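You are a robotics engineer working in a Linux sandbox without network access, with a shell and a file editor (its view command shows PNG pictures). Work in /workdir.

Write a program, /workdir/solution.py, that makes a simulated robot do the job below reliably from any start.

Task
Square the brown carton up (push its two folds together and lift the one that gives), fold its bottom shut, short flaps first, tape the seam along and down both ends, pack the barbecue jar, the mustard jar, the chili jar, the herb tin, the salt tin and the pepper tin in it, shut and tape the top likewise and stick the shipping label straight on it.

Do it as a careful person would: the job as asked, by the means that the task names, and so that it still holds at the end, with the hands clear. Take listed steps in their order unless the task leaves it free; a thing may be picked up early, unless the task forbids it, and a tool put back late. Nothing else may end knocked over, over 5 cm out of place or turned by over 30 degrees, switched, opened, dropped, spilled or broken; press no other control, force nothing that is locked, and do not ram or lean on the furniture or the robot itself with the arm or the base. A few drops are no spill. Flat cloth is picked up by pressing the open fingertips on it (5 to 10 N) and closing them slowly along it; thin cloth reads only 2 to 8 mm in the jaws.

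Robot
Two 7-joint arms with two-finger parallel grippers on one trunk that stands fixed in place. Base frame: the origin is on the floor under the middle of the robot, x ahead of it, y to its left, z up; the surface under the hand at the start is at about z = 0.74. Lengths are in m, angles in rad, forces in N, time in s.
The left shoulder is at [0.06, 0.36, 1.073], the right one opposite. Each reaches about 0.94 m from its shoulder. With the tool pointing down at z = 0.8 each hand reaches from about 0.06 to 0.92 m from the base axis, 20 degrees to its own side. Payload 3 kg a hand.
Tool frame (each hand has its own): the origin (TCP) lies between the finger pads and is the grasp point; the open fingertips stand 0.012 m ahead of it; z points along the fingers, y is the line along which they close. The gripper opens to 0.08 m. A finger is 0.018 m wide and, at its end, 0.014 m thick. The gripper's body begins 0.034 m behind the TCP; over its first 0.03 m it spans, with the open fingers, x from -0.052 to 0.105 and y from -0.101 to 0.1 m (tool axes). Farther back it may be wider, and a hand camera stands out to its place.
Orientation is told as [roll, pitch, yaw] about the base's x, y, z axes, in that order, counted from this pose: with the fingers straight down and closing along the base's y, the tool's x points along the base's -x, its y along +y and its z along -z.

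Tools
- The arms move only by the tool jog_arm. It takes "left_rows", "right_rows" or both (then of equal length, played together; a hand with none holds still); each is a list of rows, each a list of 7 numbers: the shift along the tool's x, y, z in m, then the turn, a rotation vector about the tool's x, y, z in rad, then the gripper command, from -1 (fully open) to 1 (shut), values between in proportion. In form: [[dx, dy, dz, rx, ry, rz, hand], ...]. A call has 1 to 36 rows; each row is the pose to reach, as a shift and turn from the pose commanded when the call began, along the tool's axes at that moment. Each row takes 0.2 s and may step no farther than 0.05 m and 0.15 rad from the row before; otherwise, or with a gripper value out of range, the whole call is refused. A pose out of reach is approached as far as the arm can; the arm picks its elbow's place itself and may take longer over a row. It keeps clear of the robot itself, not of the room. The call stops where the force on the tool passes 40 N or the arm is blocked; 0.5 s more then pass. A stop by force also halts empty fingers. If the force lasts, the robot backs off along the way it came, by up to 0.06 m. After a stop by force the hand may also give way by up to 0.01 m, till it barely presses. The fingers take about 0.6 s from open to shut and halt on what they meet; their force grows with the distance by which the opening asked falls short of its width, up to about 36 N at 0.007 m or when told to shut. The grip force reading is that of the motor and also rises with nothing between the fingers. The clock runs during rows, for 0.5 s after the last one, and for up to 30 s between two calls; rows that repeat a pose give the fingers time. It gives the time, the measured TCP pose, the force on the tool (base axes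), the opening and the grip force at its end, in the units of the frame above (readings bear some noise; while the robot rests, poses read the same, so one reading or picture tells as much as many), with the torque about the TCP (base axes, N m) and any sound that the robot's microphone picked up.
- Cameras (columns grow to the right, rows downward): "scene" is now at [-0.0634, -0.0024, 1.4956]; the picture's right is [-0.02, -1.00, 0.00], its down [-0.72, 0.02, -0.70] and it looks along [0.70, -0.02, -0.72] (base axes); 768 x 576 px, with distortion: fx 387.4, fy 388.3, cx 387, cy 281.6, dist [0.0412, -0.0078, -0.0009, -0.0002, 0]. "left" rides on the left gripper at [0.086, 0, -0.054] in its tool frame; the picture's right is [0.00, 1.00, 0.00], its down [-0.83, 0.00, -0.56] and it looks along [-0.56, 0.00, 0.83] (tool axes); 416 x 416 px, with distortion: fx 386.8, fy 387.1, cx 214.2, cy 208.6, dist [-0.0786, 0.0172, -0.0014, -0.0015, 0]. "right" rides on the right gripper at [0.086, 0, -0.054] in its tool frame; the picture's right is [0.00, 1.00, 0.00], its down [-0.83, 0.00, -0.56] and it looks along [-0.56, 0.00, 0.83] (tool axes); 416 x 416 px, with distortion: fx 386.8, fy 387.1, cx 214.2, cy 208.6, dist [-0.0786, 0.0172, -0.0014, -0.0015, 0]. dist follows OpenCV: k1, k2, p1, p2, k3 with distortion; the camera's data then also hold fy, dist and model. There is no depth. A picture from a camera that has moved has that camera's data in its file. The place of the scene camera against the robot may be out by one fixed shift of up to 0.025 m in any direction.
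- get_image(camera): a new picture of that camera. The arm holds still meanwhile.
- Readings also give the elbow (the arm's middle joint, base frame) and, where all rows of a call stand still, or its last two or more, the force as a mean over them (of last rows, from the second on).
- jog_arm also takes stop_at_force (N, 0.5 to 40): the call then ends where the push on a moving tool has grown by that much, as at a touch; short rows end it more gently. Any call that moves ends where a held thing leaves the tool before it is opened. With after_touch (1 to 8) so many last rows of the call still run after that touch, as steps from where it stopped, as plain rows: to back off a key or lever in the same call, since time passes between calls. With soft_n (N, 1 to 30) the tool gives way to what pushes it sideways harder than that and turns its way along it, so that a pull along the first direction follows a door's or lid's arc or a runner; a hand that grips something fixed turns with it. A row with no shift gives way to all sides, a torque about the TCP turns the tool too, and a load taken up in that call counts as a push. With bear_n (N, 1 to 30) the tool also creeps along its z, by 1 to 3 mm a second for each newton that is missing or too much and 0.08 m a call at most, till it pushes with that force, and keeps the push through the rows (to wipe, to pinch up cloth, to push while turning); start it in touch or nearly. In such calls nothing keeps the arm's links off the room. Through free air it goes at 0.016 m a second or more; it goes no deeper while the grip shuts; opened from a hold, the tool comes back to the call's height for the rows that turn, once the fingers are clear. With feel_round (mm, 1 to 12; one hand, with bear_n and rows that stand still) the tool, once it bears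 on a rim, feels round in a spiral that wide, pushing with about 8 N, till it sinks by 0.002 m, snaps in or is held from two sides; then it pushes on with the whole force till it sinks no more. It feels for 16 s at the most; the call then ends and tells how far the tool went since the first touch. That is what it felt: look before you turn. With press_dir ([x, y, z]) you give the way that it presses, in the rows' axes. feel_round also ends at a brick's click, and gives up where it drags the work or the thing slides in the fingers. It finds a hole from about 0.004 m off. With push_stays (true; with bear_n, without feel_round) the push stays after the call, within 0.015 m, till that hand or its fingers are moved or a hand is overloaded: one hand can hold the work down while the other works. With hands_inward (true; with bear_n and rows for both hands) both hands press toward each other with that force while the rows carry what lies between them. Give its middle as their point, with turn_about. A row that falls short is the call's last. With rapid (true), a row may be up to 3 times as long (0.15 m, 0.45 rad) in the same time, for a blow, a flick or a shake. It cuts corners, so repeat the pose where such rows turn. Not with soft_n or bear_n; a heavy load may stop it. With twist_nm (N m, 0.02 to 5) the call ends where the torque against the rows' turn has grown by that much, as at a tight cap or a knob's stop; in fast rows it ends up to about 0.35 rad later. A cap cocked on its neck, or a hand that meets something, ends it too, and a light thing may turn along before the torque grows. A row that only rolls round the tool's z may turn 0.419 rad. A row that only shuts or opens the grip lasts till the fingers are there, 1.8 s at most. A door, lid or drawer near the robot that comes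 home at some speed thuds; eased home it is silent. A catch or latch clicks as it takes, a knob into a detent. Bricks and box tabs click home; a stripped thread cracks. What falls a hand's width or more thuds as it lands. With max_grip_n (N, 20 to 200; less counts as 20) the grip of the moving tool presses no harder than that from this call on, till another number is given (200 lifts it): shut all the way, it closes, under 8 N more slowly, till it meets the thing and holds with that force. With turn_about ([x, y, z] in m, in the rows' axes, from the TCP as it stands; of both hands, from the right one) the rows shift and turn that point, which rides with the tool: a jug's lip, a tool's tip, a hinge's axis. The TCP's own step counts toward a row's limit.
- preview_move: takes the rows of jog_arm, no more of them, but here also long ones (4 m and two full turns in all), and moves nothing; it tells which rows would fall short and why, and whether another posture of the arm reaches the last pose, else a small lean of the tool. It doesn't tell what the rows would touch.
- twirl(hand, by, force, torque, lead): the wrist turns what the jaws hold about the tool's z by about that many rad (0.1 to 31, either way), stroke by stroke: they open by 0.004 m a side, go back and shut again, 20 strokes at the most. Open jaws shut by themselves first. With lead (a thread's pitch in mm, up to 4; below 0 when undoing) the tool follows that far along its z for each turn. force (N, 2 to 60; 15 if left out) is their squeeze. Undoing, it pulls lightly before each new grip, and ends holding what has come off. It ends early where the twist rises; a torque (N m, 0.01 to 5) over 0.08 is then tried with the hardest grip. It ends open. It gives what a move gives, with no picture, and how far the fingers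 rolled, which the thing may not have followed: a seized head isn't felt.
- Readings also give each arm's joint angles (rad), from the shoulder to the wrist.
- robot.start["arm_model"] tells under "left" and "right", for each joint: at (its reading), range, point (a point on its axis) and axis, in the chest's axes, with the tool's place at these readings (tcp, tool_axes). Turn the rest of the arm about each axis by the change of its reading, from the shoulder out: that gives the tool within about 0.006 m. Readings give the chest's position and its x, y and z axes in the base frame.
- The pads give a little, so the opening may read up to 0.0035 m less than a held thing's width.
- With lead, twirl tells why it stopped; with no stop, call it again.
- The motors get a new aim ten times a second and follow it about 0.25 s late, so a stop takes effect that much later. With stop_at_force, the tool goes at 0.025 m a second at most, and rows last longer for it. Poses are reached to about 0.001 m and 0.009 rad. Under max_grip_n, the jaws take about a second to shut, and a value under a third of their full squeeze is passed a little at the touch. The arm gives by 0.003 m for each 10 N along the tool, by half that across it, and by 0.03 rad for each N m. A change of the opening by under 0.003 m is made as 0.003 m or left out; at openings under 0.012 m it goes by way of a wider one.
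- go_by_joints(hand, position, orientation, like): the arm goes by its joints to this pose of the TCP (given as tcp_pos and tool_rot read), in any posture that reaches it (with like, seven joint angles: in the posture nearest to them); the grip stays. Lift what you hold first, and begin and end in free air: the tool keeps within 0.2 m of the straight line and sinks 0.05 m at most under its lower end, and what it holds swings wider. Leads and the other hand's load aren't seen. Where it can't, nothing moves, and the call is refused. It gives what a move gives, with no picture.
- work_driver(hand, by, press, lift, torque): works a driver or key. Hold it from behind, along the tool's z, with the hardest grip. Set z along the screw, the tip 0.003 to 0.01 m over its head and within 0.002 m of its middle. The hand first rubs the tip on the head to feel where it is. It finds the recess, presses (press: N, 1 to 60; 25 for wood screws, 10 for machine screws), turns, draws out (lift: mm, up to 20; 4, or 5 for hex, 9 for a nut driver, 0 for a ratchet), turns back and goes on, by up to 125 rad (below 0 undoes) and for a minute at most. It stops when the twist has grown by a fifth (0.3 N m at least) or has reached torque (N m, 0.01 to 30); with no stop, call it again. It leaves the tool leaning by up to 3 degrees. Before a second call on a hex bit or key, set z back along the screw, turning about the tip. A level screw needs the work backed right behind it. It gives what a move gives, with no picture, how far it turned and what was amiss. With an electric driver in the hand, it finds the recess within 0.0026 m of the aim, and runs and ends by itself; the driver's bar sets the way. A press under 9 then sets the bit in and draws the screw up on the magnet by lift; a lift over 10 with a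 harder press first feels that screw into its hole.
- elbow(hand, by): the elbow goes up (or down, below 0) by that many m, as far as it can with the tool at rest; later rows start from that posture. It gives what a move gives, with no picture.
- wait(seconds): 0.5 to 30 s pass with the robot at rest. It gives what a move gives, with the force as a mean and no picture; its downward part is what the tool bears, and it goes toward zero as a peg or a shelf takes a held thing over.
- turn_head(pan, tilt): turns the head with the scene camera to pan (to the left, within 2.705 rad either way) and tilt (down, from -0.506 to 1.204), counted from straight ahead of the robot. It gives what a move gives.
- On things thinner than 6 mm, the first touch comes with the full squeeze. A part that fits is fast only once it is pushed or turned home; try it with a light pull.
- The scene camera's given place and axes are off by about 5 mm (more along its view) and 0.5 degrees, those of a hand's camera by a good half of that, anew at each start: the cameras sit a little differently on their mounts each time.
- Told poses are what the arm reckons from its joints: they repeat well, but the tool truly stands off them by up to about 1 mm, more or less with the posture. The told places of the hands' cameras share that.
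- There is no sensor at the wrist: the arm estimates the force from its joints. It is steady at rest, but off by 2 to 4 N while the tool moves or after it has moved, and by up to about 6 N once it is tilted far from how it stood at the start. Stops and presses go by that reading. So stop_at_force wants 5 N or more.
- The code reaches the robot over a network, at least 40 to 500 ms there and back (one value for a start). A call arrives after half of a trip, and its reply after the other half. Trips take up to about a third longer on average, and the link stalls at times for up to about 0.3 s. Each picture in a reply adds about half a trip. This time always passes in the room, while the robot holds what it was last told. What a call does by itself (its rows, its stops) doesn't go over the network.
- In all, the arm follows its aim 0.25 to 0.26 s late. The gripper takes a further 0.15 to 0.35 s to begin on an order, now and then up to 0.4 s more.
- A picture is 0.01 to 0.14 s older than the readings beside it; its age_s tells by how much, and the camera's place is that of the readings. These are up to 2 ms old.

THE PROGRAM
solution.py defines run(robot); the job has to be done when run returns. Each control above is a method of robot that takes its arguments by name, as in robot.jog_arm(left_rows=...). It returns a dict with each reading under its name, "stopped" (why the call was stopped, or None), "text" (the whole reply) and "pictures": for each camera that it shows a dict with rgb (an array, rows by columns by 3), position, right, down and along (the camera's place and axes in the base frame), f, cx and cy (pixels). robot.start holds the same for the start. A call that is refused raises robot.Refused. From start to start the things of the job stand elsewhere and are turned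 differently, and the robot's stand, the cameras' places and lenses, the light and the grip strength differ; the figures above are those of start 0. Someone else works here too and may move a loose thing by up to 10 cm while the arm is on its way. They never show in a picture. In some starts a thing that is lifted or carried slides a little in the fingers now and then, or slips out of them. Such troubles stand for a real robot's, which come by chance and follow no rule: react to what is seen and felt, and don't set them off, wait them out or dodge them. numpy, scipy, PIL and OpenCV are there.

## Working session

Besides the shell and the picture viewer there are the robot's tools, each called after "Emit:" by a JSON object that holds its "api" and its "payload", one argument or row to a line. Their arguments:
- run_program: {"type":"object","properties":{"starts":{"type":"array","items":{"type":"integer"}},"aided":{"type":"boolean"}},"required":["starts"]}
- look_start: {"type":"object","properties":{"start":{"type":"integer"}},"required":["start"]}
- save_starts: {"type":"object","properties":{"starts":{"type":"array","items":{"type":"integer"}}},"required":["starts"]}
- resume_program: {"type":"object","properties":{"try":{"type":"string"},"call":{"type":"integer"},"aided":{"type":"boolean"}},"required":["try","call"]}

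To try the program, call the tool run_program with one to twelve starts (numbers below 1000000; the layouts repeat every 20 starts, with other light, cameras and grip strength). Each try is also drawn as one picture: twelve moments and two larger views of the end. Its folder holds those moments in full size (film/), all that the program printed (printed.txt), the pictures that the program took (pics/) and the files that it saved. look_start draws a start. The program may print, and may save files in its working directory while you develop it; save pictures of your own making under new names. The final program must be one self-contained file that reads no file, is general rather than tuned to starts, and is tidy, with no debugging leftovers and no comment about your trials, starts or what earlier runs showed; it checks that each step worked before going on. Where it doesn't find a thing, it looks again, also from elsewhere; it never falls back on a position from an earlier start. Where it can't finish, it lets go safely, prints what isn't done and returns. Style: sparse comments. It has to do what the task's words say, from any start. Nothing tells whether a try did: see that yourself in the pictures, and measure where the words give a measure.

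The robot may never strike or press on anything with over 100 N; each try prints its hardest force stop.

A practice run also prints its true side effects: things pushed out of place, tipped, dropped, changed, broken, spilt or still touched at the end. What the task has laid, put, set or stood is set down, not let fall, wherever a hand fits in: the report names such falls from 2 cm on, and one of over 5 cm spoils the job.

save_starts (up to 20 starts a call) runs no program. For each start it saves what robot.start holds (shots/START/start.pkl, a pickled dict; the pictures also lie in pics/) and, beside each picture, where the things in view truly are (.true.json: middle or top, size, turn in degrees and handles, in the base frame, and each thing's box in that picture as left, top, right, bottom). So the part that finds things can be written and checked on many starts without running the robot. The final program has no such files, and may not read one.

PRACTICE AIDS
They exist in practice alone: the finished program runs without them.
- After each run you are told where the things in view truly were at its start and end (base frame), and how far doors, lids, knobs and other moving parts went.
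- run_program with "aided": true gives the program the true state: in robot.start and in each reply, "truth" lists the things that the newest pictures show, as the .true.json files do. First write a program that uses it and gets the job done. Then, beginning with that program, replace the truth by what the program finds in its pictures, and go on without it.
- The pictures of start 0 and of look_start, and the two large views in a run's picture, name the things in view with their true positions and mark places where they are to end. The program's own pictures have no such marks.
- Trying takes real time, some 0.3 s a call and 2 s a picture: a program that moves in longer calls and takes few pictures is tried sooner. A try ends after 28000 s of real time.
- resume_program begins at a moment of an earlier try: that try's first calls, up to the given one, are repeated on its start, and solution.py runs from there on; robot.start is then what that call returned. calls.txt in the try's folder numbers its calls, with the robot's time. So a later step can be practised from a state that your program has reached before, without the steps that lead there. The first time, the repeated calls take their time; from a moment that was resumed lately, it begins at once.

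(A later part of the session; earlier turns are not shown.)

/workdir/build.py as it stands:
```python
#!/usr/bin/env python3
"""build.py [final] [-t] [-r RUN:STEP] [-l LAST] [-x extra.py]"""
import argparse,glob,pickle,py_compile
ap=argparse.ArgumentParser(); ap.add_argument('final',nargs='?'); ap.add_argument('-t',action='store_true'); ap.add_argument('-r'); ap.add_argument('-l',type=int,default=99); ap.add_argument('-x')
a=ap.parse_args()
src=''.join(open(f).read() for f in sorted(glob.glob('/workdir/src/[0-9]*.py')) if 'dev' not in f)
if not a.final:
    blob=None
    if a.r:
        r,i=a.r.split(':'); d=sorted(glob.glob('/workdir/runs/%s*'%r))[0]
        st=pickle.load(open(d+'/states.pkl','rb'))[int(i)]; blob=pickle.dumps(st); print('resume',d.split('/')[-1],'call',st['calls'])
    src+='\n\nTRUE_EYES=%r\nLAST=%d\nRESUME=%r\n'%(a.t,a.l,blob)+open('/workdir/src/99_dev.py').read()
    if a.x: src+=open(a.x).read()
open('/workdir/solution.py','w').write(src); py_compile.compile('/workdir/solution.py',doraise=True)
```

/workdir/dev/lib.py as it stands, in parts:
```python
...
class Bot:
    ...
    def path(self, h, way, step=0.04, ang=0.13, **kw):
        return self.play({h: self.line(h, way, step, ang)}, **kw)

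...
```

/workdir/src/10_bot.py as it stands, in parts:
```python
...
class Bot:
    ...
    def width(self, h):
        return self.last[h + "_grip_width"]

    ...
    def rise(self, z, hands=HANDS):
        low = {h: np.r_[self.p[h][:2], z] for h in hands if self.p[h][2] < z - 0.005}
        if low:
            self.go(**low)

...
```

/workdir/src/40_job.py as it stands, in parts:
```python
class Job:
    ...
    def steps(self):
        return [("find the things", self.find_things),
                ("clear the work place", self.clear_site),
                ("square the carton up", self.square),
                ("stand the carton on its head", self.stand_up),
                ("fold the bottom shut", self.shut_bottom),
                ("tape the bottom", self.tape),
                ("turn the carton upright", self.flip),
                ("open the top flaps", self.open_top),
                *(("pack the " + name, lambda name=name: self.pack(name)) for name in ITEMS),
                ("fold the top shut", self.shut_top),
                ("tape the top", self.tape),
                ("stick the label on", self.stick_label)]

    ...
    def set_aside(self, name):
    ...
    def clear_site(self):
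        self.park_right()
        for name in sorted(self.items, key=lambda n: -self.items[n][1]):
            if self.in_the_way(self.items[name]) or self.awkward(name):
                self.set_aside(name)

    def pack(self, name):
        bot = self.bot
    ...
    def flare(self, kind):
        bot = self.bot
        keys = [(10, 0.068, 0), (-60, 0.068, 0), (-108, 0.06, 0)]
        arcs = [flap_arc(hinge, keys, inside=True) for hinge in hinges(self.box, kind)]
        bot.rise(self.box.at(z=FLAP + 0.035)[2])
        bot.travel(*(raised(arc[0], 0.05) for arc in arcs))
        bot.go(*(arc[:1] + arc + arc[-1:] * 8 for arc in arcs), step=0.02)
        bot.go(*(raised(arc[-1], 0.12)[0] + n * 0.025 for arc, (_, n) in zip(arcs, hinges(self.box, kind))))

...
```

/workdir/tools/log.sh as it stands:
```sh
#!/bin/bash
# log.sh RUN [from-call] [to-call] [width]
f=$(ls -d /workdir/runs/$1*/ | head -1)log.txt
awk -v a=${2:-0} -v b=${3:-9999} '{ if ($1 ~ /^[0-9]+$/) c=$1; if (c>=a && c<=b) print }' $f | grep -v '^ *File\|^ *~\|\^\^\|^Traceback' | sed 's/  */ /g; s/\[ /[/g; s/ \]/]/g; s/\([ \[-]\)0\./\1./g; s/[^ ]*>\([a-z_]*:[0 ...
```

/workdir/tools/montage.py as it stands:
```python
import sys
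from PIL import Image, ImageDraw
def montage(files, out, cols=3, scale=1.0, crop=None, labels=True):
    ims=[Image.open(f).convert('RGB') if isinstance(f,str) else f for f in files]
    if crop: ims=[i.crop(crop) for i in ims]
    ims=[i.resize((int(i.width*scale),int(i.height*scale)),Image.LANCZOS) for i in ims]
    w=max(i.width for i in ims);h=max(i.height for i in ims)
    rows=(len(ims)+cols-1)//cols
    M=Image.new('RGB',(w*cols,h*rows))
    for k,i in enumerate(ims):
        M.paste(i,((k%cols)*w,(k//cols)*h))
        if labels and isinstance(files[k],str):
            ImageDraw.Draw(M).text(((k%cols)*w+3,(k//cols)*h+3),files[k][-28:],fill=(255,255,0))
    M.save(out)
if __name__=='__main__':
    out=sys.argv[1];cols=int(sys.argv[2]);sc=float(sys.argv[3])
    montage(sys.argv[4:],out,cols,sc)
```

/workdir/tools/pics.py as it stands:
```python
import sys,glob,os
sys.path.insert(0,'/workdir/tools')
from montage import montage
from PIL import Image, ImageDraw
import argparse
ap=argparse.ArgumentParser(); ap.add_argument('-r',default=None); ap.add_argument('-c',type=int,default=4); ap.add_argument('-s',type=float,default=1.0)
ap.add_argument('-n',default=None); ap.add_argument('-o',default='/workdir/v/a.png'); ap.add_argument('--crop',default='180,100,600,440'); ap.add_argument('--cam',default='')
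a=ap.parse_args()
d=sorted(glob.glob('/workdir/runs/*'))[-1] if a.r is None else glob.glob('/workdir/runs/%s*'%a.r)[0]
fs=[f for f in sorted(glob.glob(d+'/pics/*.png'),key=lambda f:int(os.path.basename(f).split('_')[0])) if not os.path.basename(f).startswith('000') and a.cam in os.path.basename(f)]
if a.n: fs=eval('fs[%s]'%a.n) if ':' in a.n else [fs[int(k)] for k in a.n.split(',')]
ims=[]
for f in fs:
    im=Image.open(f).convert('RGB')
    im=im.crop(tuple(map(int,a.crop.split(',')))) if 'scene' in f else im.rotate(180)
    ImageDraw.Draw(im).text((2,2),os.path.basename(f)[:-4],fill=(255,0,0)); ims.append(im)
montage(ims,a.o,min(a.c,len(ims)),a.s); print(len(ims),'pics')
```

Emit:
{"api": "run_program", "payload": {
  "starts": [11,0],
  "aided": true
}}

```text
start 11: the program ran to its end; ended at 248 s after 113 calls; force stops 0; side effects: none; picture: runs/046_start11/film.png
truly, at the start (base frame, m): barbecue jar middle [0.346, 0.262, 0.777], turned 147.0 degrees; brown carton inside top [0.375, -0.048, 0.828], turned -75.0 degrees; mustard jar middle [0.427, 0.173, 0.777], turned 6.0 degrees; chili jar middle [0.569, 0.246, 0.777], turned 2.0 degrees; herb tin middle [0.301, 0.145, 0.769], turned 83.0 degrees; salt tin middle [0.552, 0.141, 0.769], turned -26.0 degrees; pepper tin middle [0.481, 0.309, 0.769], turned 132.0 degrees; shipping label middle [0.437, -0.573, 0.815], turned -99.0 degrees; brown carton back top flap middle [0.551, -0.178, 0.752], turned to 0.0 degrees (shut 90.0, open 0.0); brown carton back wall middle [0.461, -0.202, 0.752], turned to 178.0 degrees (shut 90.0, open 0.0); brown carton back bottom flap middle [0.37, -0.225, 0.752], turned to 0.0 degrees (shut 90.0, open 0.0); leaflet middle [0.781, -0.097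, 0.873], turned -81.0 degrees; brown carton front top flap middle [0.509, -0.014, 0.742], turned to 0.0 degrees (shut 90.0, open 0.0); brown carton left top flap middle [0.496, 0.019, 0.749], turned to 0.0 degrees (shut 90.0, open 0.0); brown carton left wall middle [0.409, -0.003, 0.749], turned to 2.0 degrees (shut 90.0, open 0.0); brown carton front bottom flap middle [0.327, -0.061, 0.742], turned to 0.0 degrees (shut 90.0, open 0.0)
truly, at the end (base frame, m): brown carton middle [0.41, 0.052, 0.876], turned -144.0 degrees; barbecue jar middle [0.346, 0.262, 0.777], turned 147.0 degrees; brown carton inside top [0.46, -0.019, 0.921], turned -144.0 degrees; mustard jar middle [0.409, 0.38, 0.777], turned 7.0 degrees; chili jar middle [0.569, 0.246, 0.777], turned 2.0 degrees; herb tin middle [0.509, 0.409, 0.769], turned 76.0 degrees; salt tin middle [0.658, 0.19, 0.769], turned -27.0 degrees; pepper tin middle [0.481, 0.309, 0.769], turned 132.0 degrees; shipping label middle [0.437, -0.573, 0.815], turned -99.0 degrees; brown carton front bottom flap middle [0.41, 0.052, 0.97], turned to 0.1 degrees (shut 90.0, open 0.0); brown carton back bottom flap middle [0.511, -0.09, 0.97], turned to 0.0 degrees (shut 90.0, open 0.0); brown carton left bottom flap middle [0.559, 0.052, 0.966], turned to 0.5 degrees (shut 90.0, open 0.0); brown carton right bottom flap middle [0.362, -0.09, 0.966], turned to -0.0 degrees (shut 90.0, open 0.0); brown carton back wall middle [0.511, -0.09, 0.876], turned to 90.0 degrees (shut 90.0, open 0.0); brown carton left wall middle [0.56, 0.052, 0.876], turned to 90.0 degrees (shut 90.0, open 0.0); brown carton right wall middle [0.362, -0.09, 0.876], turned to 90.0 degrees (shut 90.0, open 0.0)
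truly, parts that move: brown carton back top flap turns from 90 (shut) to 0 (open) degrees: 0 at the start, 0 to 0 on the way, 0 at the end; brown carton back wall turns from 90 (shut) to 0 (open) degrees: 178 at the start, 47.4 to 178 on the way, 90 at the end; brown carton back bottom flap turns from 90 (shut) to 0 (open) degrees: 0 at the start, 0 to 0 on the way, 0 at the end; brown carton front top flap turns from 90 (shut) to 0 (open) degrees: 0 at the start, 0 to 1.2 on the way, 1.2 at the end; brown carton left top flap turns from 90 (shut) to 0 (open) degrees: 0 at the start, 0 to 0 on the way, -0 at the end; brown carton left wall turns from 90 (shut) to 0 (open) degrees: 2 at the start, 2 to 132.6 on the way, 90 at the end; brown carton front bottom flap turns from 90 (shut) to 0 (open) degrees: 0 at the start, 0 to 0.1 on the way, 0.1 at the end; brown carton left bottom flap turns from 90 (shut) to 0 (open) degrees: 0 at the start, -0.2 to 0.6 on the way, 0.5 at the end
FAILED in fold the bottom shut Trouble('a move fell short (out of reach)')

start 0: the program ran to its end; ended at 40 s after 32 calls; force stops 0; side effects: none; picture: runs/046_start0/film.png
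truly, at the start (base frame, m): brown carton middle [0.512, 0.084, 0.742], turned -61.0 degrees; barbecue jar middle [0.465, 0.264, 0.777], turned 22.0 degrees; brown carton inside top [0.473, 0.062, 0.828], turned -61.0 degrees; mustard jar middle [0.435, 0.365, 0.777], turned 168.0 degrees; chili jar middle [0.551, 0.35, 0.777], turned -133.0 degrees; herb tin middle [0.716, 0.383, 0.769], turned 56.0 degrees; salt tin middle [0.562, 0.464, 0.769], turned 70.0 degrees; pepper tin middle [0.732, 0.114, 0.769], turned 121.0 degrees; shipping label middle [0.65, -0.486, 0.815], turned -91.0 degrees; brown carton back bottom flap middle [0.511, -0.11, 0.752], turned to 0.0 degrees (shut 90.0, open 0.0); brown carton left wall middle [0.496, 0.115, 0.749], turned to 2.0 degrees (shut 90.0, open 0.0); brown carton back wall middle [0.594, -0.065, 0.752], turned to 178.0 degrees (shut 90.0, open 0.0); brown carton left top flap middle [0.575, 0.158, 0.749], turned to 0.0 degrees (shut 90.0, open 0.0); brown carton left bottom flap middle [0.417, 0.072, 0.749], turned to 0.0 degrees (shut 90.0, open 0.0); red tape gun middle [0.575, -0.31, 0.769], turned 0.0 degrees; brown carton back top flap middle [0.676, -0.021, 0.752], turned to 0.0 degrees (shut 90.0, open 0.0)
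truly, at the end (base frame, m): brown carton middle [0.512, 0.084, 0.742], turned -61.0 degrees; barbecue jar middle [0.465, 0.264, 0.777], turned 22.0 degrees; brown carton inside top [0.473, 0.062, 0.828], turned -61.0 degrees; mustard jar middle [0.435, 0.365, 0.777], turned 168.0 degrees; chili jar middle [0.558, 0.352, 0.777], turned -132.0 degrees; herb tin middle [0.716, 0.383, 0.769], turned 56.0 degrees; salt tin middle [0.562, 0.464, 0.769], turned 70.0 degrees; pepper tin middle [0.732, 0.114, 0.769], turned 121.0 degrees; shipping label middle [0.65, -0.486, 0.815], turned -91.0 degrees; brown carton left top flap middle [0.575, 0.158, 0.749], turned to 0.0 degrees (shut 90.0, open 0.0); brown carton front top flap middle [0.595, 0.129, 0.742], turned to 0.0 degrees (shut 90.0, open 0.0); brown carton left wall middle [0.496, 0.115, 0.749], turned to 2.0 degrees (shut 90.0, open 0.0); brown carton left bottom flap middle [0.417, 0.072, 0.749], turned to 0.0 degrees (shut 90.0, open 0.0); brown carton front bottom flap middle [0.43, 0.039, 0.742], turned to 0.0 degrees (shut 90.0, open 0.0); brown carton back top flap middle [0.676, -0.021, 0.752], turned to 0.0 degrees (shut 90.0, open 0.0); red tape gun middle [0.575, -0.31, 0.769], turned 0.0 degrees
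truly, parts that move: brown carton back bottom flap turns from 90 (shut) to 0 (open) degrees: 0 at the start, 0 to 0 on the way, 0 at the end; brown carton left wall turns from 90 (shut) to 0 (open) degrees: 2 at the start, 2 to 2 on the way, 2 at the end; brown carton back wall turns from 90 (shut) to 0 (open) degrees: 178 at the start, 178 to 178 on the way, 178 at the end; brown carton left top flap turns from 90 (shut) to 0 (open) degrees: 0 at the start, 0 to 0 on the way, 0 at the end; brown carton left bottom flap turns from 90 (shut) to 0 (open) degrees: 0 at the start, 0 to 0 on the way, 0 at the end; brown carton back top flap turns from 90 (shut) to 0 (open) degrees: 0 at the start, 0 to 0 on the way, 0 at the end; brown carton front bottom flap turns from 90 (shut) to 0 (open) degrees: 0 at the start, 0 to 0 on the way, 0 at the end; brown carton right bottom flap turns from 90 (shut) to 0 (open) degrees: -0 at the start, -0 to -0 on the way, -0 at the end
FAILED in clear the work place Trouble('a move fell short (stopped in row 4 (left hand): the held thing left the tool; the commanded pose is now the measured one)')
```

```bash
cd /workdir; tools/log.sh 046_start11 106 110 420 | head -6; tools/log.sh 046_start0 22 29 250 | head -9
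```

```text
 106 239.7 stand_up:670 | l [.559 .051 .991] F[0 -2 0] w0.0302 q[.3 .2 .2 2. -.1 .9 -.3] | r [.361 -.091 .99] F[0 -1 1] w0.0302 q[. -.4 .7 2.6 .3 .9 -1.7]
=== 4 fold the bottom shut (after call 106)
 107 241.1 flare:689 | l [.559 .052 1.048] F[1 0 0] w0.0302 q[.3 .1 .2 2. -. 1.1 -.4] | r [.361 -.091 1.047] F[-1 0 1] w0.0302 q[.1 -.5 .6 2.6 .3 1. -1.7]
 108 242.6 flare:690 | l [.559 .131 1.048] F[0 0 0] w0.0302 q[.2 . .2 2.1 -. 1. -.5] | r [.362 -.17 1.047] F[-1 0 1] w0.0302 q[. -.7 .5 2.7 .3 1.1 -1.9]
 109 244.5 flare:690 | l [.423 .131 1.052] F[0 0 0] w0.0000 q[.4 -.3 .2 2.5 .1 1. -.4] | r [.498 -.17 1.052] F[-1 0 0] w0.0000 q[-.1 -.2 .5 2.3 .1 1. -1.9]
 110 246.2 flare:690 | l [.422 .042 1.053] F[0 0 0] w0.0000 q[.4 -.2 .3 2.3 .1 1. -.3] | r [.497 -.072 1.052] F[0 1 1] w0.0000 q[-. -.1 .6 2.2 . 1. -1.6] >> left hand out of reach, approached as far as the arm can: row 3 (row 3: the arm would meet the other arm; short by .01 m and .0 rad)
 22 29.7 pick:528 | l [.552 .349 .96] F[0 0 1] w0.0760 q[.2 -. -.2 2.4 . .8 -.9]
 23 31.2 pick:528 | l [.551 .35 .961] F[1 0 1] w0.0760 q[.2 -. -.2 2.4 . .8 -.9]
 24 32.1 pick:528 | l [.551 .35 .959] F[1 0 1] w0.0760 q[.2 -. -.2 2.4 . .8 -.9]
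 item chili jar [.551 .35] [.551, .35, .777] 0 
 26 33.8 pick:531 | l [.55 .35 .839] F[1 1 -1] w0.0760 q[.2 .3 -.1 2.4 .1 .5 -.9]
 27 35.7 pick:532 | l [.55 .351 .808] F[1 0 1] w0.0760 q[.2 .4 -.1 2.4 .1 .4 -1.]
 28 37.7 pick:533 | l [.55 .35 .808] F[1 0 0] w0.0505 q[.2 .4 -.1 2.4 .1 .4 -1.]
 29 39.0 set_aside:555 | l [.551 .35 .899] F[0 0 -2] w0.0130 q[.2 .1 -.2 2.4 . .6 -.9] >> stopped in row 4 (left hand): the held thing left the tool; the commanded pose is now the measured one
 step()
```

```bash
cd /workdir; python3 - <<'E'
import sys; sys.path.insert(0,'tools'); from ed import *
sub('J','keys = [(10, 0.068, 0), (-60','keys = [(12, 0.068, 12), (-60')
sub('J','''                self.set_aside(name)

    def pack''','''                self.persist(self.set_aside, name)

    def persist(self, action, name):
        for tries_left in range(3, -1, -1):
            try:
                return action(name)
            except Trouble as trouble:
                print("%s: %s" % (name, trouble))
                if not tries_left or 0.04 < self.bot.width("left") < 0.055:
                    raise
                self.bot.rise(self.HOVER, ["left"])

    def pack''')
sub('J','lambda name=name: self.pack(name)','lambda name=name: self.persist(self.pack, name)')
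E
./build.py -t
```

```text
(no output)
```

Emit:
{"api": "run_program", "payload": {
  "starts": [11,0],
  "aided": true
}}

```text
start 11: the program ran to its end; ended at 399 s after 163 calls; force stops 0; side effects: mo carton back bottom is still touched; mo carton front bottom is still touched; picture: runs/047_start11/film.png
truly, at the start (base frame, m): barbecue jar middle [0.346, 0.262, 0.777], turned 147.0 degrees; brown carton inside top [0.375, -0.048, 0.828], turned -75.0 degrees; mustard jar middle [0.427, 0.173, 0.777], turned 6.0 degrees; chili jar middle [0.569, 0.246, 0.777], turned 2.0 degrees; herb tin middle [0.301, 0.145, 0.769], turned 83.0 degrees; salt tin middle [0.552, 0.141, 0.769], turned -26.0 degrees; pepper tin middle [0.481, 0.309, 0.769], turned 132.0 degrees; shipping label middle [0.437, -0.573, 0.815], turned -99.0 degrees; brown carton back top flap middle [0.551, -0.178, 0.752], turned to 0.0 degrees (shut 90.0, open 0.0); brown carton back wall middle [0.461, -0.202, 0.752], turned to 178.0 degrees (shut 90.0, open 0.0); brown carton back bottom flap middle [0.37, -0.225, 0.752], turned to 0.0 degrees (shut 90.0, open 0.0); leaflet middle [0.781, -0.097, 0.873], turned -81.0 degrees; brown carton front top flap middle [0.509, -0.014, 0.742], turned to 0.0 degrees (shut 90.0, open 0.0); brown carton left top flap middle [0.496, 0.019, 0.749], turned to 0.0 degrees (shut 90.0, open 0.0); brown carton left wall middle [0.409, -0.003, 0.749], turned to 2.0 degrees (shut 90.0, open 0.0); brown carton front bottom flap middle [0.327, -0.061, 0.742], turned to 0.0 degrees (shut 90.0, open 0.0)
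truly, at the end (base frame, m): brown carton middle [0.403, 0.046, 0.876], turned -143.0 degrees; barbecue jar middle [0.346, 0.262, 0.777], turned 147.0 degrees; brown carton inside top [0.455, -0.023, 0.921], turned -143.0 degrees; mustard jar middle [0.411, 0.38, 0.777], turned 6.0 degrees; chili jar middle [0.569, 0.246, 0.777], turned 2.0 degrees; herb tin middle [0.508, 0.411, 0.769], turned 81.0 degrees; salt tin middle [0.658, 0.19, 0.769], turned -28.0 degrees; pepper tin middle [0.481, 0.309, 0.769], turned 132.0 degrees; shipping label middle [0.437, -0.573, 0.815], turned -99.0 degrees; brown carton right bottom flap middle [0.392, -0.071, 0.923], turned to 90.0 degrees (shut 90.0, open 0.0); red tape gun middle [0.551, -0.433, 0.769], turned 0.0 degrees; brown carton back bottom flap middle [0.479, -0.059, 0.927], turned to 90.3 degrees (shut 90.0, open 0.0); brown carton right wall middle [0.357, -0.097, 0.876], turned to 89.1 degrees (shut 90.0, open 0.0); brown carton front bottom flap middle [0.429, 0.012, 0.927], turned to 90.3 degrees (shut 90.0, open 0.0); label feeder middle [0.463, -0.577, 0.777], turned -99.0 degrees; brown carton right top flap middle [0.357, -0.097, 0.786], turned to 0.0 degrees (shut 90.0, open 0.0)
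truly, parts that move: brown carton back top flap turns from 90 (shut) to 0 (open) degrees: 0 at the start, 0 to 0.1 on the way, 0.1 at the end; brown carton back wall turns from 90 (shut) to 0 (open) degrees: 178 at the start, 47.5 to 178 on the way, 90.9 at the end; brown carton back bottom flap turns from 90 (shut) to 0 (open) degrees: 0 at the start, -108.6 to 90.3 on the way, 90.3 at the end; brown carton front top flap turns from 90 (shut) to 0 (open) degrees: 0 at the start, 0 to 0.6 on the way, 0.4 at the end; brown carton left top flap turns from 90 (shut) to 0 (open) degrees: 0 at the start, 0 to 0 on the way, -0 at the end; brown carton left wall turns from 90 (shut) to 0 (open) degrees: 2 at the start, 2 to 132.5 on the way, 88.8 at the end; brown carton front bottom flap turns from 90 (shut) to 0 (open) degrees: 0 at the start, -112.5 to 90.3 on the way, 90.3 at the end; brown carton left bottom flap turns from 90 (shut) to 0 (open) degrees: 0 at the start, -0.1 to 109.8 on the way, 90 at the end
FAILED in tape the bottom Trouble("a move fell short (stopped in row 1 (right hand): the force on the tool changed by as much as was asked; the commanded pose now lies on the row's line, as far along as the tool got)")

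start 0: the program ran to its end; ended at 89 s after 63 calls; force stops 1, the hardest at 40 N; side effects: mo pepper is still touched; picture: runs/047_start0/film.png
truly, at the start (base frame, m): brown carton middle [0.512, 0.084, 0.742], turned -61.0 degrees; barbecue jar middle [0.465, 0.264, 0.777], turned 22.0 degrees; brown carton inside top [0.473, 0.062, 0.828], turned -61.0 degrees; mustard jar middle [0.435, 0.365, 0.777], turned 168.0 degrees; chili jar middle [0.551, 0.35, 0.777], turned -133.0 degrees; herb tin middle [0.716, 0.383, 0.769], turned 56.0 degrees; salt tin middle [0.562, 0.464, 0.769], turned 70.0 degrees; pepper tin middle [0.732, 0.114, 0.769], turned 121.0 degrees; shipping label middle [0.65, -0.486, 0.815], turned -91.0 degrees; brown carton back bottom flap middle [0.511, -0.11, 0.752], turned to 0.0 degrees (shut 90.0, open 0.0); brown carton left wall middle [0.496, 0.115, 0.749], turned to 2.0 degrees (shut 90.0, open 0.0); brown carton back wall middle [0.594, -0.065, 0.752], turned to 178.0 degrees (shut 90.0, open 0.0); brown carton left top flap middle [0.575, 0.158, 0.749], turned to 0.0 degrees (shut 90.0, open 0.0); brown carton left bottom flap middle [0.417, 0.072, 0.749], turned to 0.0 degrees (shut 90.0, open 0.0); red tape gun middle [0.575, -0.31, 0.769], turned 0.0 degrees; brown carton back top flap middle [0.676, -0.021, 0.752], turned to 0.0 degrees (shut 90.0, open 0.0)
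truly, at the end (base frame, m): brown carton middle [0.512, 0.084, 0.742], turned -61.0 degrees; barbecue jar middle [0.73, 0.281, 0.777], turned 18.0 degrees; brown carton inside top [0.473, 0.062, 0.828], turned -61.0 degrees; mustard jar middle [0.435, 0.365, 0.777], turned 168.0 degrees; chili jar middle [0.46, 0.47, 0.777], turned -137.0 degrees; herb tin middle [0.716, 0.383, 0.769], turned 56.0 degrees; salt tin middle [0.562, 0.464, 0.769], turned 70.0 degrees; pepper tin middle [0.78, 0.2, 0.816], turned 118.0 degrees; shipping label middle [0.65, -0.486, 0.815], turned -91.0 degrees; leaflet middle [0.912, 0.058, 0.873], turned -83.0 degrees; brown carton front top flap middle [0.595, 0.129, 0.742], turned to 0.0 degrees (shut 90.0, open 0.0); brown carton left top flap middle [0.575, 0.158, 0.749], turned to 0.0 degrees (shut 90.0, open 0.0); brown carton back top flap middle [0.676, -0.021, 0.752], turned to 0.0 degrees (shut 90.0, open 0.0); brown carton left wall middle [0.496, 0.115, 0.749], turned to 2.0 degrees (shut 90.0, open 0.0); brown carton back wall middle [0.594, -0.065, 0.752], turned to 178.0 degrees (shut 90.0, open 0.0); brown carton right wall middle [0.611, -0.096, 0.745], turned to 2.0 degrees (shut 90.0, open 0.0)
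truly, parts that move: brown carton back bottom flap turns from 90 (shut) to 0 (open) degrees: 0 at the start, 0 to 0 on the way, 0 at the end; brown carton left wall turns from 90 (shut) to 0 (open) degrees: 2 at the start, 2 to 2 on the way, 2 at the end; brown carton back wall turns from 90 (shut) to 0 (open) degrees: 178 at the start, 178 to 178 on the way, 178 at the end; brown carton left top flap turns from 90 (shut) to 0 (open) degrees: 0 at the start, 0 to 0 on the way, 0 at the end; brown carton left bottom flap turns from 90 (shut) to 0 (open) degrees: 0 at the start, 0 to 0 on the way, 0 at the end; brown carton back top flap turns from 90 (shut) to 0 (open) degrees: 0 at the start, 0 to 0 on the way, 0 at the end; brown carton front bottom flap turns from 90 (shut) to 0 (open) degrees: 0 at the start, 0 to 0 on the way, 0 at the end; brown carton right bottom flap turns from 90 (shut) to 0 (open) degrees: -0 at the start, -0 to -0 on the way, -0 at the end
barbecue jar: a move fell short (stopped in row 8 (left hand): the held thing left the tool; the commanded pose is now the measured one)
pepper tin: a move fell short (stopped in row 3 (left hand): the force on the tool passed its limit at 40 N (the readings are from after the stop); the commanded pose is now the measured one)
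FAILED in clear the work place Trouble('a move fell short (stopped in row 3 (left hand): the force on the tool passed its limit at 40 N (the readings are from after the stop); the commanded pose is now the measured one)')
```

```bash
cd /workdir; tools/log.sh 047_start11 147 160 200 | grep -v "^ [a-z]*[.(]\|^ return\|^ raise" | head -18; tools/log.sh 047_start0 33 60 170 | grep -v "^ [a-z]*[.(]\|^ return\|^ raise" | grep -v "pick:\|set_down" | head -12;  tools/log.sh 047_start0 58 60 170 | head -3; python3 tools/pics.py -r 047_start0 -n=-3: -c 3
```

```text
 147 372.5 press_seam:785 | l [.399 .063 1.053] F[0 -2 0] w0.0798 q[-. -.4 .7 2.4 .3 1. 1.2]
 148 374.4 press_seam:785 | l [.399 .064 1.052] F[-1 -1 1] w0.0798 q[.5 -.3 .2 2.4 .1 1. 1.3]
 149 376.1 press_seam:785 | l [.399 -.064 1.053] F[-1 0 0] w0.0798 q[.6 . .3 2.1 -. 1. 1.5]
 150 377.6 press_seam:786 | l [.399 -.063 1.004] F[-1 -1 0] w0.0798 q[.6 .1 .3 2.2 -. .9 1.6]
 151 379.3 press_seam:787 | l [.399 -.063 .993] F[-1 -1 1] w0.0798 q[.6 .1 .3 2.2 -. .9 1.6]
 152 383.4 press_seam:788 | l [.399 -.064 .942] F[-1 0 10] w0.0264 q[.6 .2 .3 2.2 -.1 .8 1.6]
 153 385.1 press_seam:789 | l [.399 -.064 .941] F[-1 0 17] w0.0264 q[.6 .2 .3 2.2 -.1 .8 1.6]
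 box [.455 -.021 37.] [.455 -.022 37.] z .921 tilt 90 bbf=90.3 bw=90.9 fbf=90.3 lbf=90 rbf=90 rtf=0 rw=89.1
 155 387.4 take_gun:761 | r [.618 -.365 1.13] F[0 0 1] w0.0800 q[-. .1 -. 1.8 .2 1.4 -2.3]
 156 391.4 take_gun:761 | r [.528 -.45 .979] F[-1 1 2] w0.0600 q[-.1 -.1 -.1 2.4 -. .8 -.2]
 157 392.5 take_gun:761 | r [.528 -.449 .98] F[-1 1 2] w0.0600 q[-.1 -.1 -.1 2.4 -. .8 -.2]
 gun [.498 -.45 .] [.498 -.45 .]
 159 395.0 take_gun:763 | r [.498 -.45 .809] F[0 0 2] w0.0600 q[-.2 .3 -. 2.6 . .3 -.2]
 160 397.5 take_gun:764 | r [.498 -.45 .78] F[0 0 1] w0.0600 q[-.2 .4 -. 2.5 . .2 -.2] >> stopped in row 1 (right hand): TOUCH
<run_path>.Trouble: a move fell short (stopped in row 1 (right hand): TOUCH

 bbf=90.3 fbf=90.3 rbf=90 rtf=0 rw=89.1
 item barbecue jar [.465 .264] [.465, .264, .777] 0 
 40 58.3 set_aside:555 | l [.623 .275 .834] F[-1 0 0] w0.0035 q[.1 .4 . 2.1 -. .6 -.8] >> stopped in row 8 (left hand): the held thing left the tool; the commanded pose i
 41 59.8 persist:576 | l [.623 .275 .96] F[-1 0 -2] w0.0000 q[.1 .2 . 2.1 -. .8 -.8]
 item barbecue jar [.465 .264] [.541, .268, .777] 0 
 48 70.4 set_aside:555 | l [.731 .281 .834] F[1 0 -2] w0.0500 q[.1 .7 . 1.7 -. .7 -.8]
 item pepper tin [.732 .114] [.732, .114, .769] 0 
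 59 86.8 set_aside:555 | l [.78 .2 .882] F[-1 -2 0] w0.0485 q[.2 .8 .1 1.4 -.1 1. -.7]
<run_path>.Trouble: a move fell short (stopped in row 3 (left hand): the force on the tool passed its limit at 40 N (the readings are from after the stop); the commanded 

 btf=0 bw=178 ftf=0 lbf=0 ltf=0 lw=2 rw=2
 58 84.3 pick:533 | l [.732 .113 .793] F[1 0 0] w0.0485 q[.3 .9 .1 1.5 -.1 .8 -.5]
 59 86.8 set_aside:555 | l [.78 .2 .882] F[-1 -2 0] w0.0485 q[.2 .8 .1 1.4 -.1 1. -.7]
 60 88.0 set_down:541 | l [.781 .199 .84] F[1 1 -1] w0.0485 q[.2 .9 .1 1.3 -.1 .9 -.7] >> stopped in row 3 (left hand): the force on the tool passed its limit at 40 N (th
3 pics
```

View /workdir/v/a.png

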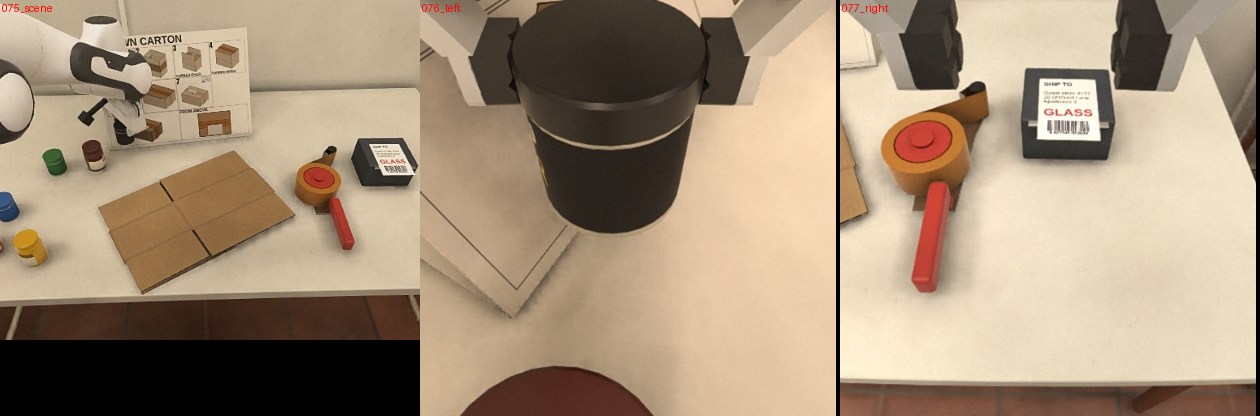

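```bash
cd /workdir && ls && wc -l src/* && cat src/00_base.py src/10_bot.py
```

```text
__pycache__
build.py
dev
mk.sh
pics
runs
shots
solution.py
src
start0
tools
v
  102 src/00_base.py
  199 src/10_bot.py
  102 src/20_poses.py
  483 src/40_job.py
    6 src/90_run.py
  172 src/99_dev.py
 1064 total
"""Erects, tapes, packs, shuts and labels a carton with two arms."""
import math

import cv2
import numpy as np
from scipy.spatial.transform import Rotation, Slerp

HANDS = ("left", "right")
X, Y, Z = np.eye(3)
OUTWARD = {"left": Y, "right": -Y}
ELBOW = 0.2  # third joint of the plain posture
TOOL_DOWN = np.diag([-1.0, 1.0, -1.0])
OPEN, SHUT = 0.08, 0.0
TIP, PAD = 0.011, 0.009  # TCP to the finger's end; half a finger's width
HAND_POINTS = np.array([(x, y * s, z) for s in (1, -1) for x, y, z in (
    *((x, y, z) for x in (-0.01, 0.01) for y, z in ((0.038, 0.011), (0.052, 0.011), (0.064, -0.018))),
    *((x, y, -0.035) for x in (-0.025, 0.025) for y in (0.04, 0.07, 0.1)),
    (-0.052, 0.016, -0.045), (0.074, 0.02, -0.05), (0.108, 0.02, -0.05))])

TABLE = 0.74
CARD, FLAP, WALL = 0.0037, 0.083, 0.101
HALF_L, HALF_W = 0.12, 0.085  # the carton's inside
FOLD = HALF_L + HALF_W
UPRIGHT, UPTURNED = 0.1074, 0.1897  # height of the shut end that faces up
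ITEMS = {"barbecue jar": 0.074, "mustard jar": 0.074, "chili jar": 0.074,
         "herb tin": 0.058, "salt tin": 0.058, "pepper tin": 0.058}
ROLLER, ROLLER_R = np.array([-0.193, -0.034, 0.0]), 0.012  # from the grasp on the gun's handle, in tool axes
GUN_MID = 0.029
LABEL_L, LABEL_W, FEEDER = 0.114, 0.076, 0.075


class Trouble(Exception):
    pass


def vec(*a):
    return np.array(a, float)


def norm(v):
    return float(np.linalg.norm(v))


def unit(v):
    return np.asarray(v, float) / norm(v)


def sin(deg):
    return math.sin(math.radians(deg))


def cos(deg):
    return math.cos(math.radians(deg))


def turn(axis, deg):
    return Rotation.from_rotvec(unit(axis) * math.radians(deg)).as_matrix()


def rotvec(R):
    return Rotation.from_matrix(R).as_rotvec()


def axes(z, x):
    z = unit(z)
    x = unit(x - (x @ z) * z)
    return np.column_stack([x, np.cross(z, x), z])


def down(yaw=0.0):
    return turn(Z, yaw) @ TOOL_DOWN


def blend(keys, steps):
    """Tuples between the keys, no farther apart than steps; the first key is left out."""
    out = []
    for a, b in zip(keys, keys[1:]):
        a, b = np.array(a, float), np.array(b, float)
        n = max(1, math.ceil(np.max(np.abs(b - a) / steps) - 1e-6))
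        out += [a + (b - a) * k / n for k in range(1, n + 1)]
    return out


class Place:
    """A frame over the table: d ahead along the heading (degrees), side to its left, z from the height top."""

    def __init__(self, x, y, heading=0.0, top=0.0):
        self.x, self.y, self.heading, self.top = float(x), float(y), float(heading), top
        self.d, self.side = vec(cos(heading), sin(heading), 0), vec(-sin(heading), cos(heading), 0)

    def at(self, s=0.0, l=0.0, z=0.0):
        return vec(self.x, self.y, TABLE + self.top + z) + s * self.d + l * self.side

    def local(self, p):
        q = np.asarray(p, float)[..., :2] - (self.x, self.y)
        return q @ self.d[:2], q @ self.side[:2]

    def key(self):
        return self.x, self.y, self.heading

    def gap(self, other):
        return math.hypot(self.x - other.x, self.y - other.y)


class Arm:
    """Kinematics of one arm, in the base frame."""

    def __init__(self, start, hand):
        m = start["arm_model"][hand]
        chest, C = np.array(start["chest position"]), np.array(start["chest axes"]).T
        self.at, self.range = np.array(m["at"]), np.array(m["range"])
        self.point = np.array(m["point"]) @ C.T + chest
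        self.axis = np.array([unit(C @ a) for a in m["axis"]])
        self.tcp = C @ m["tcp"] + chest
        self.tool = Rotation.from_matrix(C @ np.array(m["tool_axes"]).T).as_matrix()
        self.cross = [np.cross(np.eye(3), a) for a in self.axis]

    def chain(self, q):
        R, t, points, lines = np.eye(3), np.zeros(3), [], []
        for p, a, K, d in zip(self.point, self.axis, self.cross, q - self.at):
            points.append(R @ p + t)
            lines.append(R @ a)
            S = np.eye(3) + math.sin(d) * K + (1 - math.cos(d)) * K @ K
            R, t = R @ S, R @ (p - S @ p) + t
        return R @ self.tcp + t, R @ self.tool, np.array(points), np.array(lines)

    def solve(self, p, R, q, rounds=40):
        """Joints for a pose, near q; the third one, which sets the elbow's place, stays as it is."""
        q = np.array(q, float)
        lo, hi = self.range.T + [[0.03], [-0.03]]
        lo[3] = 0.5  # a stretched elbow is singular
        for _ in range(rounds):
            pc, Rc, points, lines = self.chain(q)
            e = np.r_[p - pc, 0.3 * rotvec(R @ Rc.T)]
            if norm(e) < 3e-4:
                break
            J = np.vstack([np.cross(lines, pc - points).T, 0.3 * lines.T])
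            W = np.clip(np.minimum(q - lo, hi - q) / 0.4, 0.02, 1) * (np.arange(7) != 2)
            dq = W * (J.T @ np.linalg.solve((J * W) @ J.T + 1e-4 * np.eye(6), e))
            q = np.clip(q + dq * min(1, 0.3 / max(np.abs(dq).max(), 1e-9)), lo, hi)
        return q, norm(e)

    def margin(self, q):
        return np.min(np.minimum(q - self.range[:, 0], self.range[:, 1] - q))

    def unwind(self, q):
        """Postures of the same tool pose, from q on until the elbow is upright."""
        p, R = self.chain(q)[:2]
        way = [q]
        for third in np.linspace(q[2], ELBOW, math.ceil(abs(q[2] - ELBOW) / 0.1) + 1)[1:]:
            q, error = self.solve(p, R, q + vec(-1, 0, 1, 0, 0, 0, 0) * (third - q[2]), 15)
            if error > 0.002 or self.margin(q) < min(0.15, self.margin(way[0]) - 0.02):
                break
            way.append(q)
        return way

    def posture(self, p, R, elbow=ELBOW):
        def cost(q, e):
            return 100 * e + 0.3 * abs(q[4]) + 3 * max(0, 0.4 - self.margin(q))
        seeds = ((0, 0), (0, -2.2), (0, 1.6), (1.2, 0.6), (1.2, -1.8), (-1.2, 0.6), (-1.2, -1.8), (2.3, -1), (2.3, 1))
        return min((self.solve(p, R, [0.1, 0.2, elbow, 2.1, q5, 1.1, q7]) for q5, q7 in seeds), key=lambda r: cost(*r))[0]


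class Bot:
    """Moves the hands through base-frame poses (position, axes, opening); a missing part stays as it is."""

    def __init__(self, robot):
        self.robot, self.last = robot, robot.start
        self.arm = {h: Arm(robot.start, h) for h in HANDS}
        self.p, self.R, self.w = {}, {}, {h: self.width(h) for h in HANDS}
        self.sounds = ""
        self.sync(*HANDS)

    def call(self, name, **kw):
        reply = getattr(self.robot, name)(**kw)
        if "left_tcp_pos" in reply:
            self.last = reply
        self.sounds += "".join(line for line in reply["text"].splitlines() if "heard" in line)
        return reply

    def heard(self, sound):
        found, self.sounds = sound in self.sounds, ""
        return found

    def pos(self, h):
        return np.array(self.last[h + "_tcp_pos"], float)

    def rot(self, h):
        return Rotation.from_euler("xyz", self.last[h + "_tool_rot"]).as_matrix() @ TOOL_DOWN

    def joints(self, h):
        return np.array(self.last[h + "_joint angles"], float)

    def force(self, h):
        return np.array(self.last[h + "_contact_force"], float)

    def width(self, h):
        return self.last[h + "_grip_width"]

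    def sync(self, *hands):
        for h in hands:
            self.p[h], self.R[h] = self.pos(h), self.rot(h)

    def wait(self, seconds):
        self.call("wait", seconds=seconds)

    def play(self, paths, may_stop=False, **kw):
        """Runs one pose a row; tells whether the move was stopped."""
        n = max(map(len, paths.values()))
        paths = {h: list(path) + [path[-1]] * (n - len(path)) for h, path in paths.items()}
        for i in range(0, n, 36):
            rows = {h + "_rows": [[*(self.R[h].T @ (p - self.p[h])).tolist(), *rotvec(self.R[h].T @ R).tolist(),
                                   float(np.clip(1 - 2 * w / OPEN, -1, 1))] for p, R, w in path[i:i + 36]]
                    for h, path in paths.items()}
            reply = self.call("jog_arm", **rows, **kw)
            for h, path in paths.items():
                self.p[h], self.R[h], self.w[h] = path[i:i + 36][-1]
            if reply["stopped"] or "out of reach" in reply["text"]:
                self.sync(*paths)
                if not may_stop:
                    raise Trouble("a move fell short (%s)" % (reply["stopped"] or "out of reach"))
                return True
        return False

    def line(self, h, way, step, angle):
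        p0, R0, w0 = self.p[h], self.R[h], self.w[h]
        rows = []
        for pose in way if isinstance(way, list) else [way]:
            pose = pose if isinstance(pose, tuple) else (pose,)
            p, R, w = (new if new is not None else old for new, old in zip(pose + (None, None), (p0, R0, w0)))
            rv = rotvec(R0.T @ R)
            n = max(1, math.ceil(norm(p - p0) / step), math.ceil(norm(rv) / angle))
            rows += [(p0 + (p - p0) * k / n, R0 @ Rotation.from_rotvec(rv * k / n).as_matrix(), w) for k in range(1, n + 1)]
            p0, R0, w0 = p, R, w
        return rows

    def go(self, left=None, right=None, step=0.04, angle=0.13, **kw):
        """Straight lines to a pose or through a list of poses."""
        ways = {h: way for h, way in zip(HANDS, (left, right)) if way is not None}
        return self.play({h: self.line(h, way, step, angle) for h, way in ways.items()}, **kw)

    def shift(self, left=None, right=None, **kw):
        return self.go(*(None if by is None else self.p[h] + by for h, by in zip(HANDS, (left, right))), **kw)

    def grip(self, left=None, right=None, **kw):
        return self.go(*(None if w is None else [(None, None, w)] * 2 for w in (left, right)), **kw)

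    def rise(self, z, hands=HANDS):
        low = {h: np.r_[self.p[h][:2], z] for h in hands if self.p[h][2] < z - 0.005}
        if low:
            self.go(**low)

    def swing(self, h, p, R, w):
        """Rows on a straight line, turning the way the joints would."""
        arm = self.arm[h]
        q0, q1 = arm.unwind(self.joints(h))[-1], arm.posture(p, R)
        f = np.linspace(0, 1, 9)
        Rs = [self.R[h]] + [arm.chain(q0 + (q1 - q0) * s)[1] for s in f[1:-1]] + [R]
        stride = norm(p - self.p[h]) / 8 / 0.045
        cost = np.r_[0, np.cumsum([max(stride, norm(rotvec(a.T @ b)) / 0.14, 1e-3) for a, b in zip(Rs, Rs[1:])])]
        t = np.minimum(np.linspace(0, cost[-1], math.ceil(cost[-1]) + 1)[1:], cost[-1])
        turns = Slerp(cost, Rotation.from_matrix(Rs))(t).as_matrix()
        return [(self.p[h] + (p - self.p[h]) * s, Rk, w) for s, Rk in zip(np.interp(t, cost, f), turns)]

    def travel(self, left=None, right=None):
        """Through free air to poses that may be turned a long way; the hands keep apart while they turn."""
        goals = {h: (*goal, self.w[h])[:3] for h, goal in zip(HANDS, (left, right)) if goal is not None}

        def spread(p):
            lack = max(0.0, 0.3 - (p["left"][1] - p["right"][1]))
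            return {h: p[h] + OUTWARD[h] * lack / len(goals) for h in goals} if lack > 0.01 else None

        start, end = spread(self.p), spread({**self.p, **{h: goal[0] for h, goal in goals.items()}})
        if start:
            self.go(**start)
        self.play({h: self.swing(h, end[h] if end else p, R, w) for h, (p, R, w) in goals.items()})
        for h in goals:
            self.settle(h)
        self.sync(*goals)
        self.go(**goals)

    def by_joints(self, h, p, R, q):
        self.call("go_by_joints", hand=h, position=p.tolist(), like=q.tolist(),
                  orientation=Rotation.from_matrix(R @ TOOL_DOWN).as_euler("xyz").tolist())
        self.sync(h)

    def settle(self, h):
        """Brings an elbow that has drifted back, in short steps so that the tool stays put."""
        way, p, R = self.arm[h].unwind(self.joints(h)), self.p[h], self.R[h]
        if len(way) > 4:
            for k in np.linspace(0, len(way) - 1, math.ceil((len(way) - 1) / 6) + 1)[1:]:
                self.by_joints(h, p, R, way[round(k)])

    def repose(self, h, p, R, elbow=ELBOW):
        self.by_joints(h, p, R, self.arm[h].posture(p, R, elbow))

    def bear(self, h, force, stays=False):
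        """Presses straight down from a touch."""
        self.play({h: [(self.p[h], self.R[h], self.w[h])] * 4}, bear_n=force,
                  press_dir=(self.R[h].T @ -Z).tolist(), push_stays=stays)
        self.sync(h)
```

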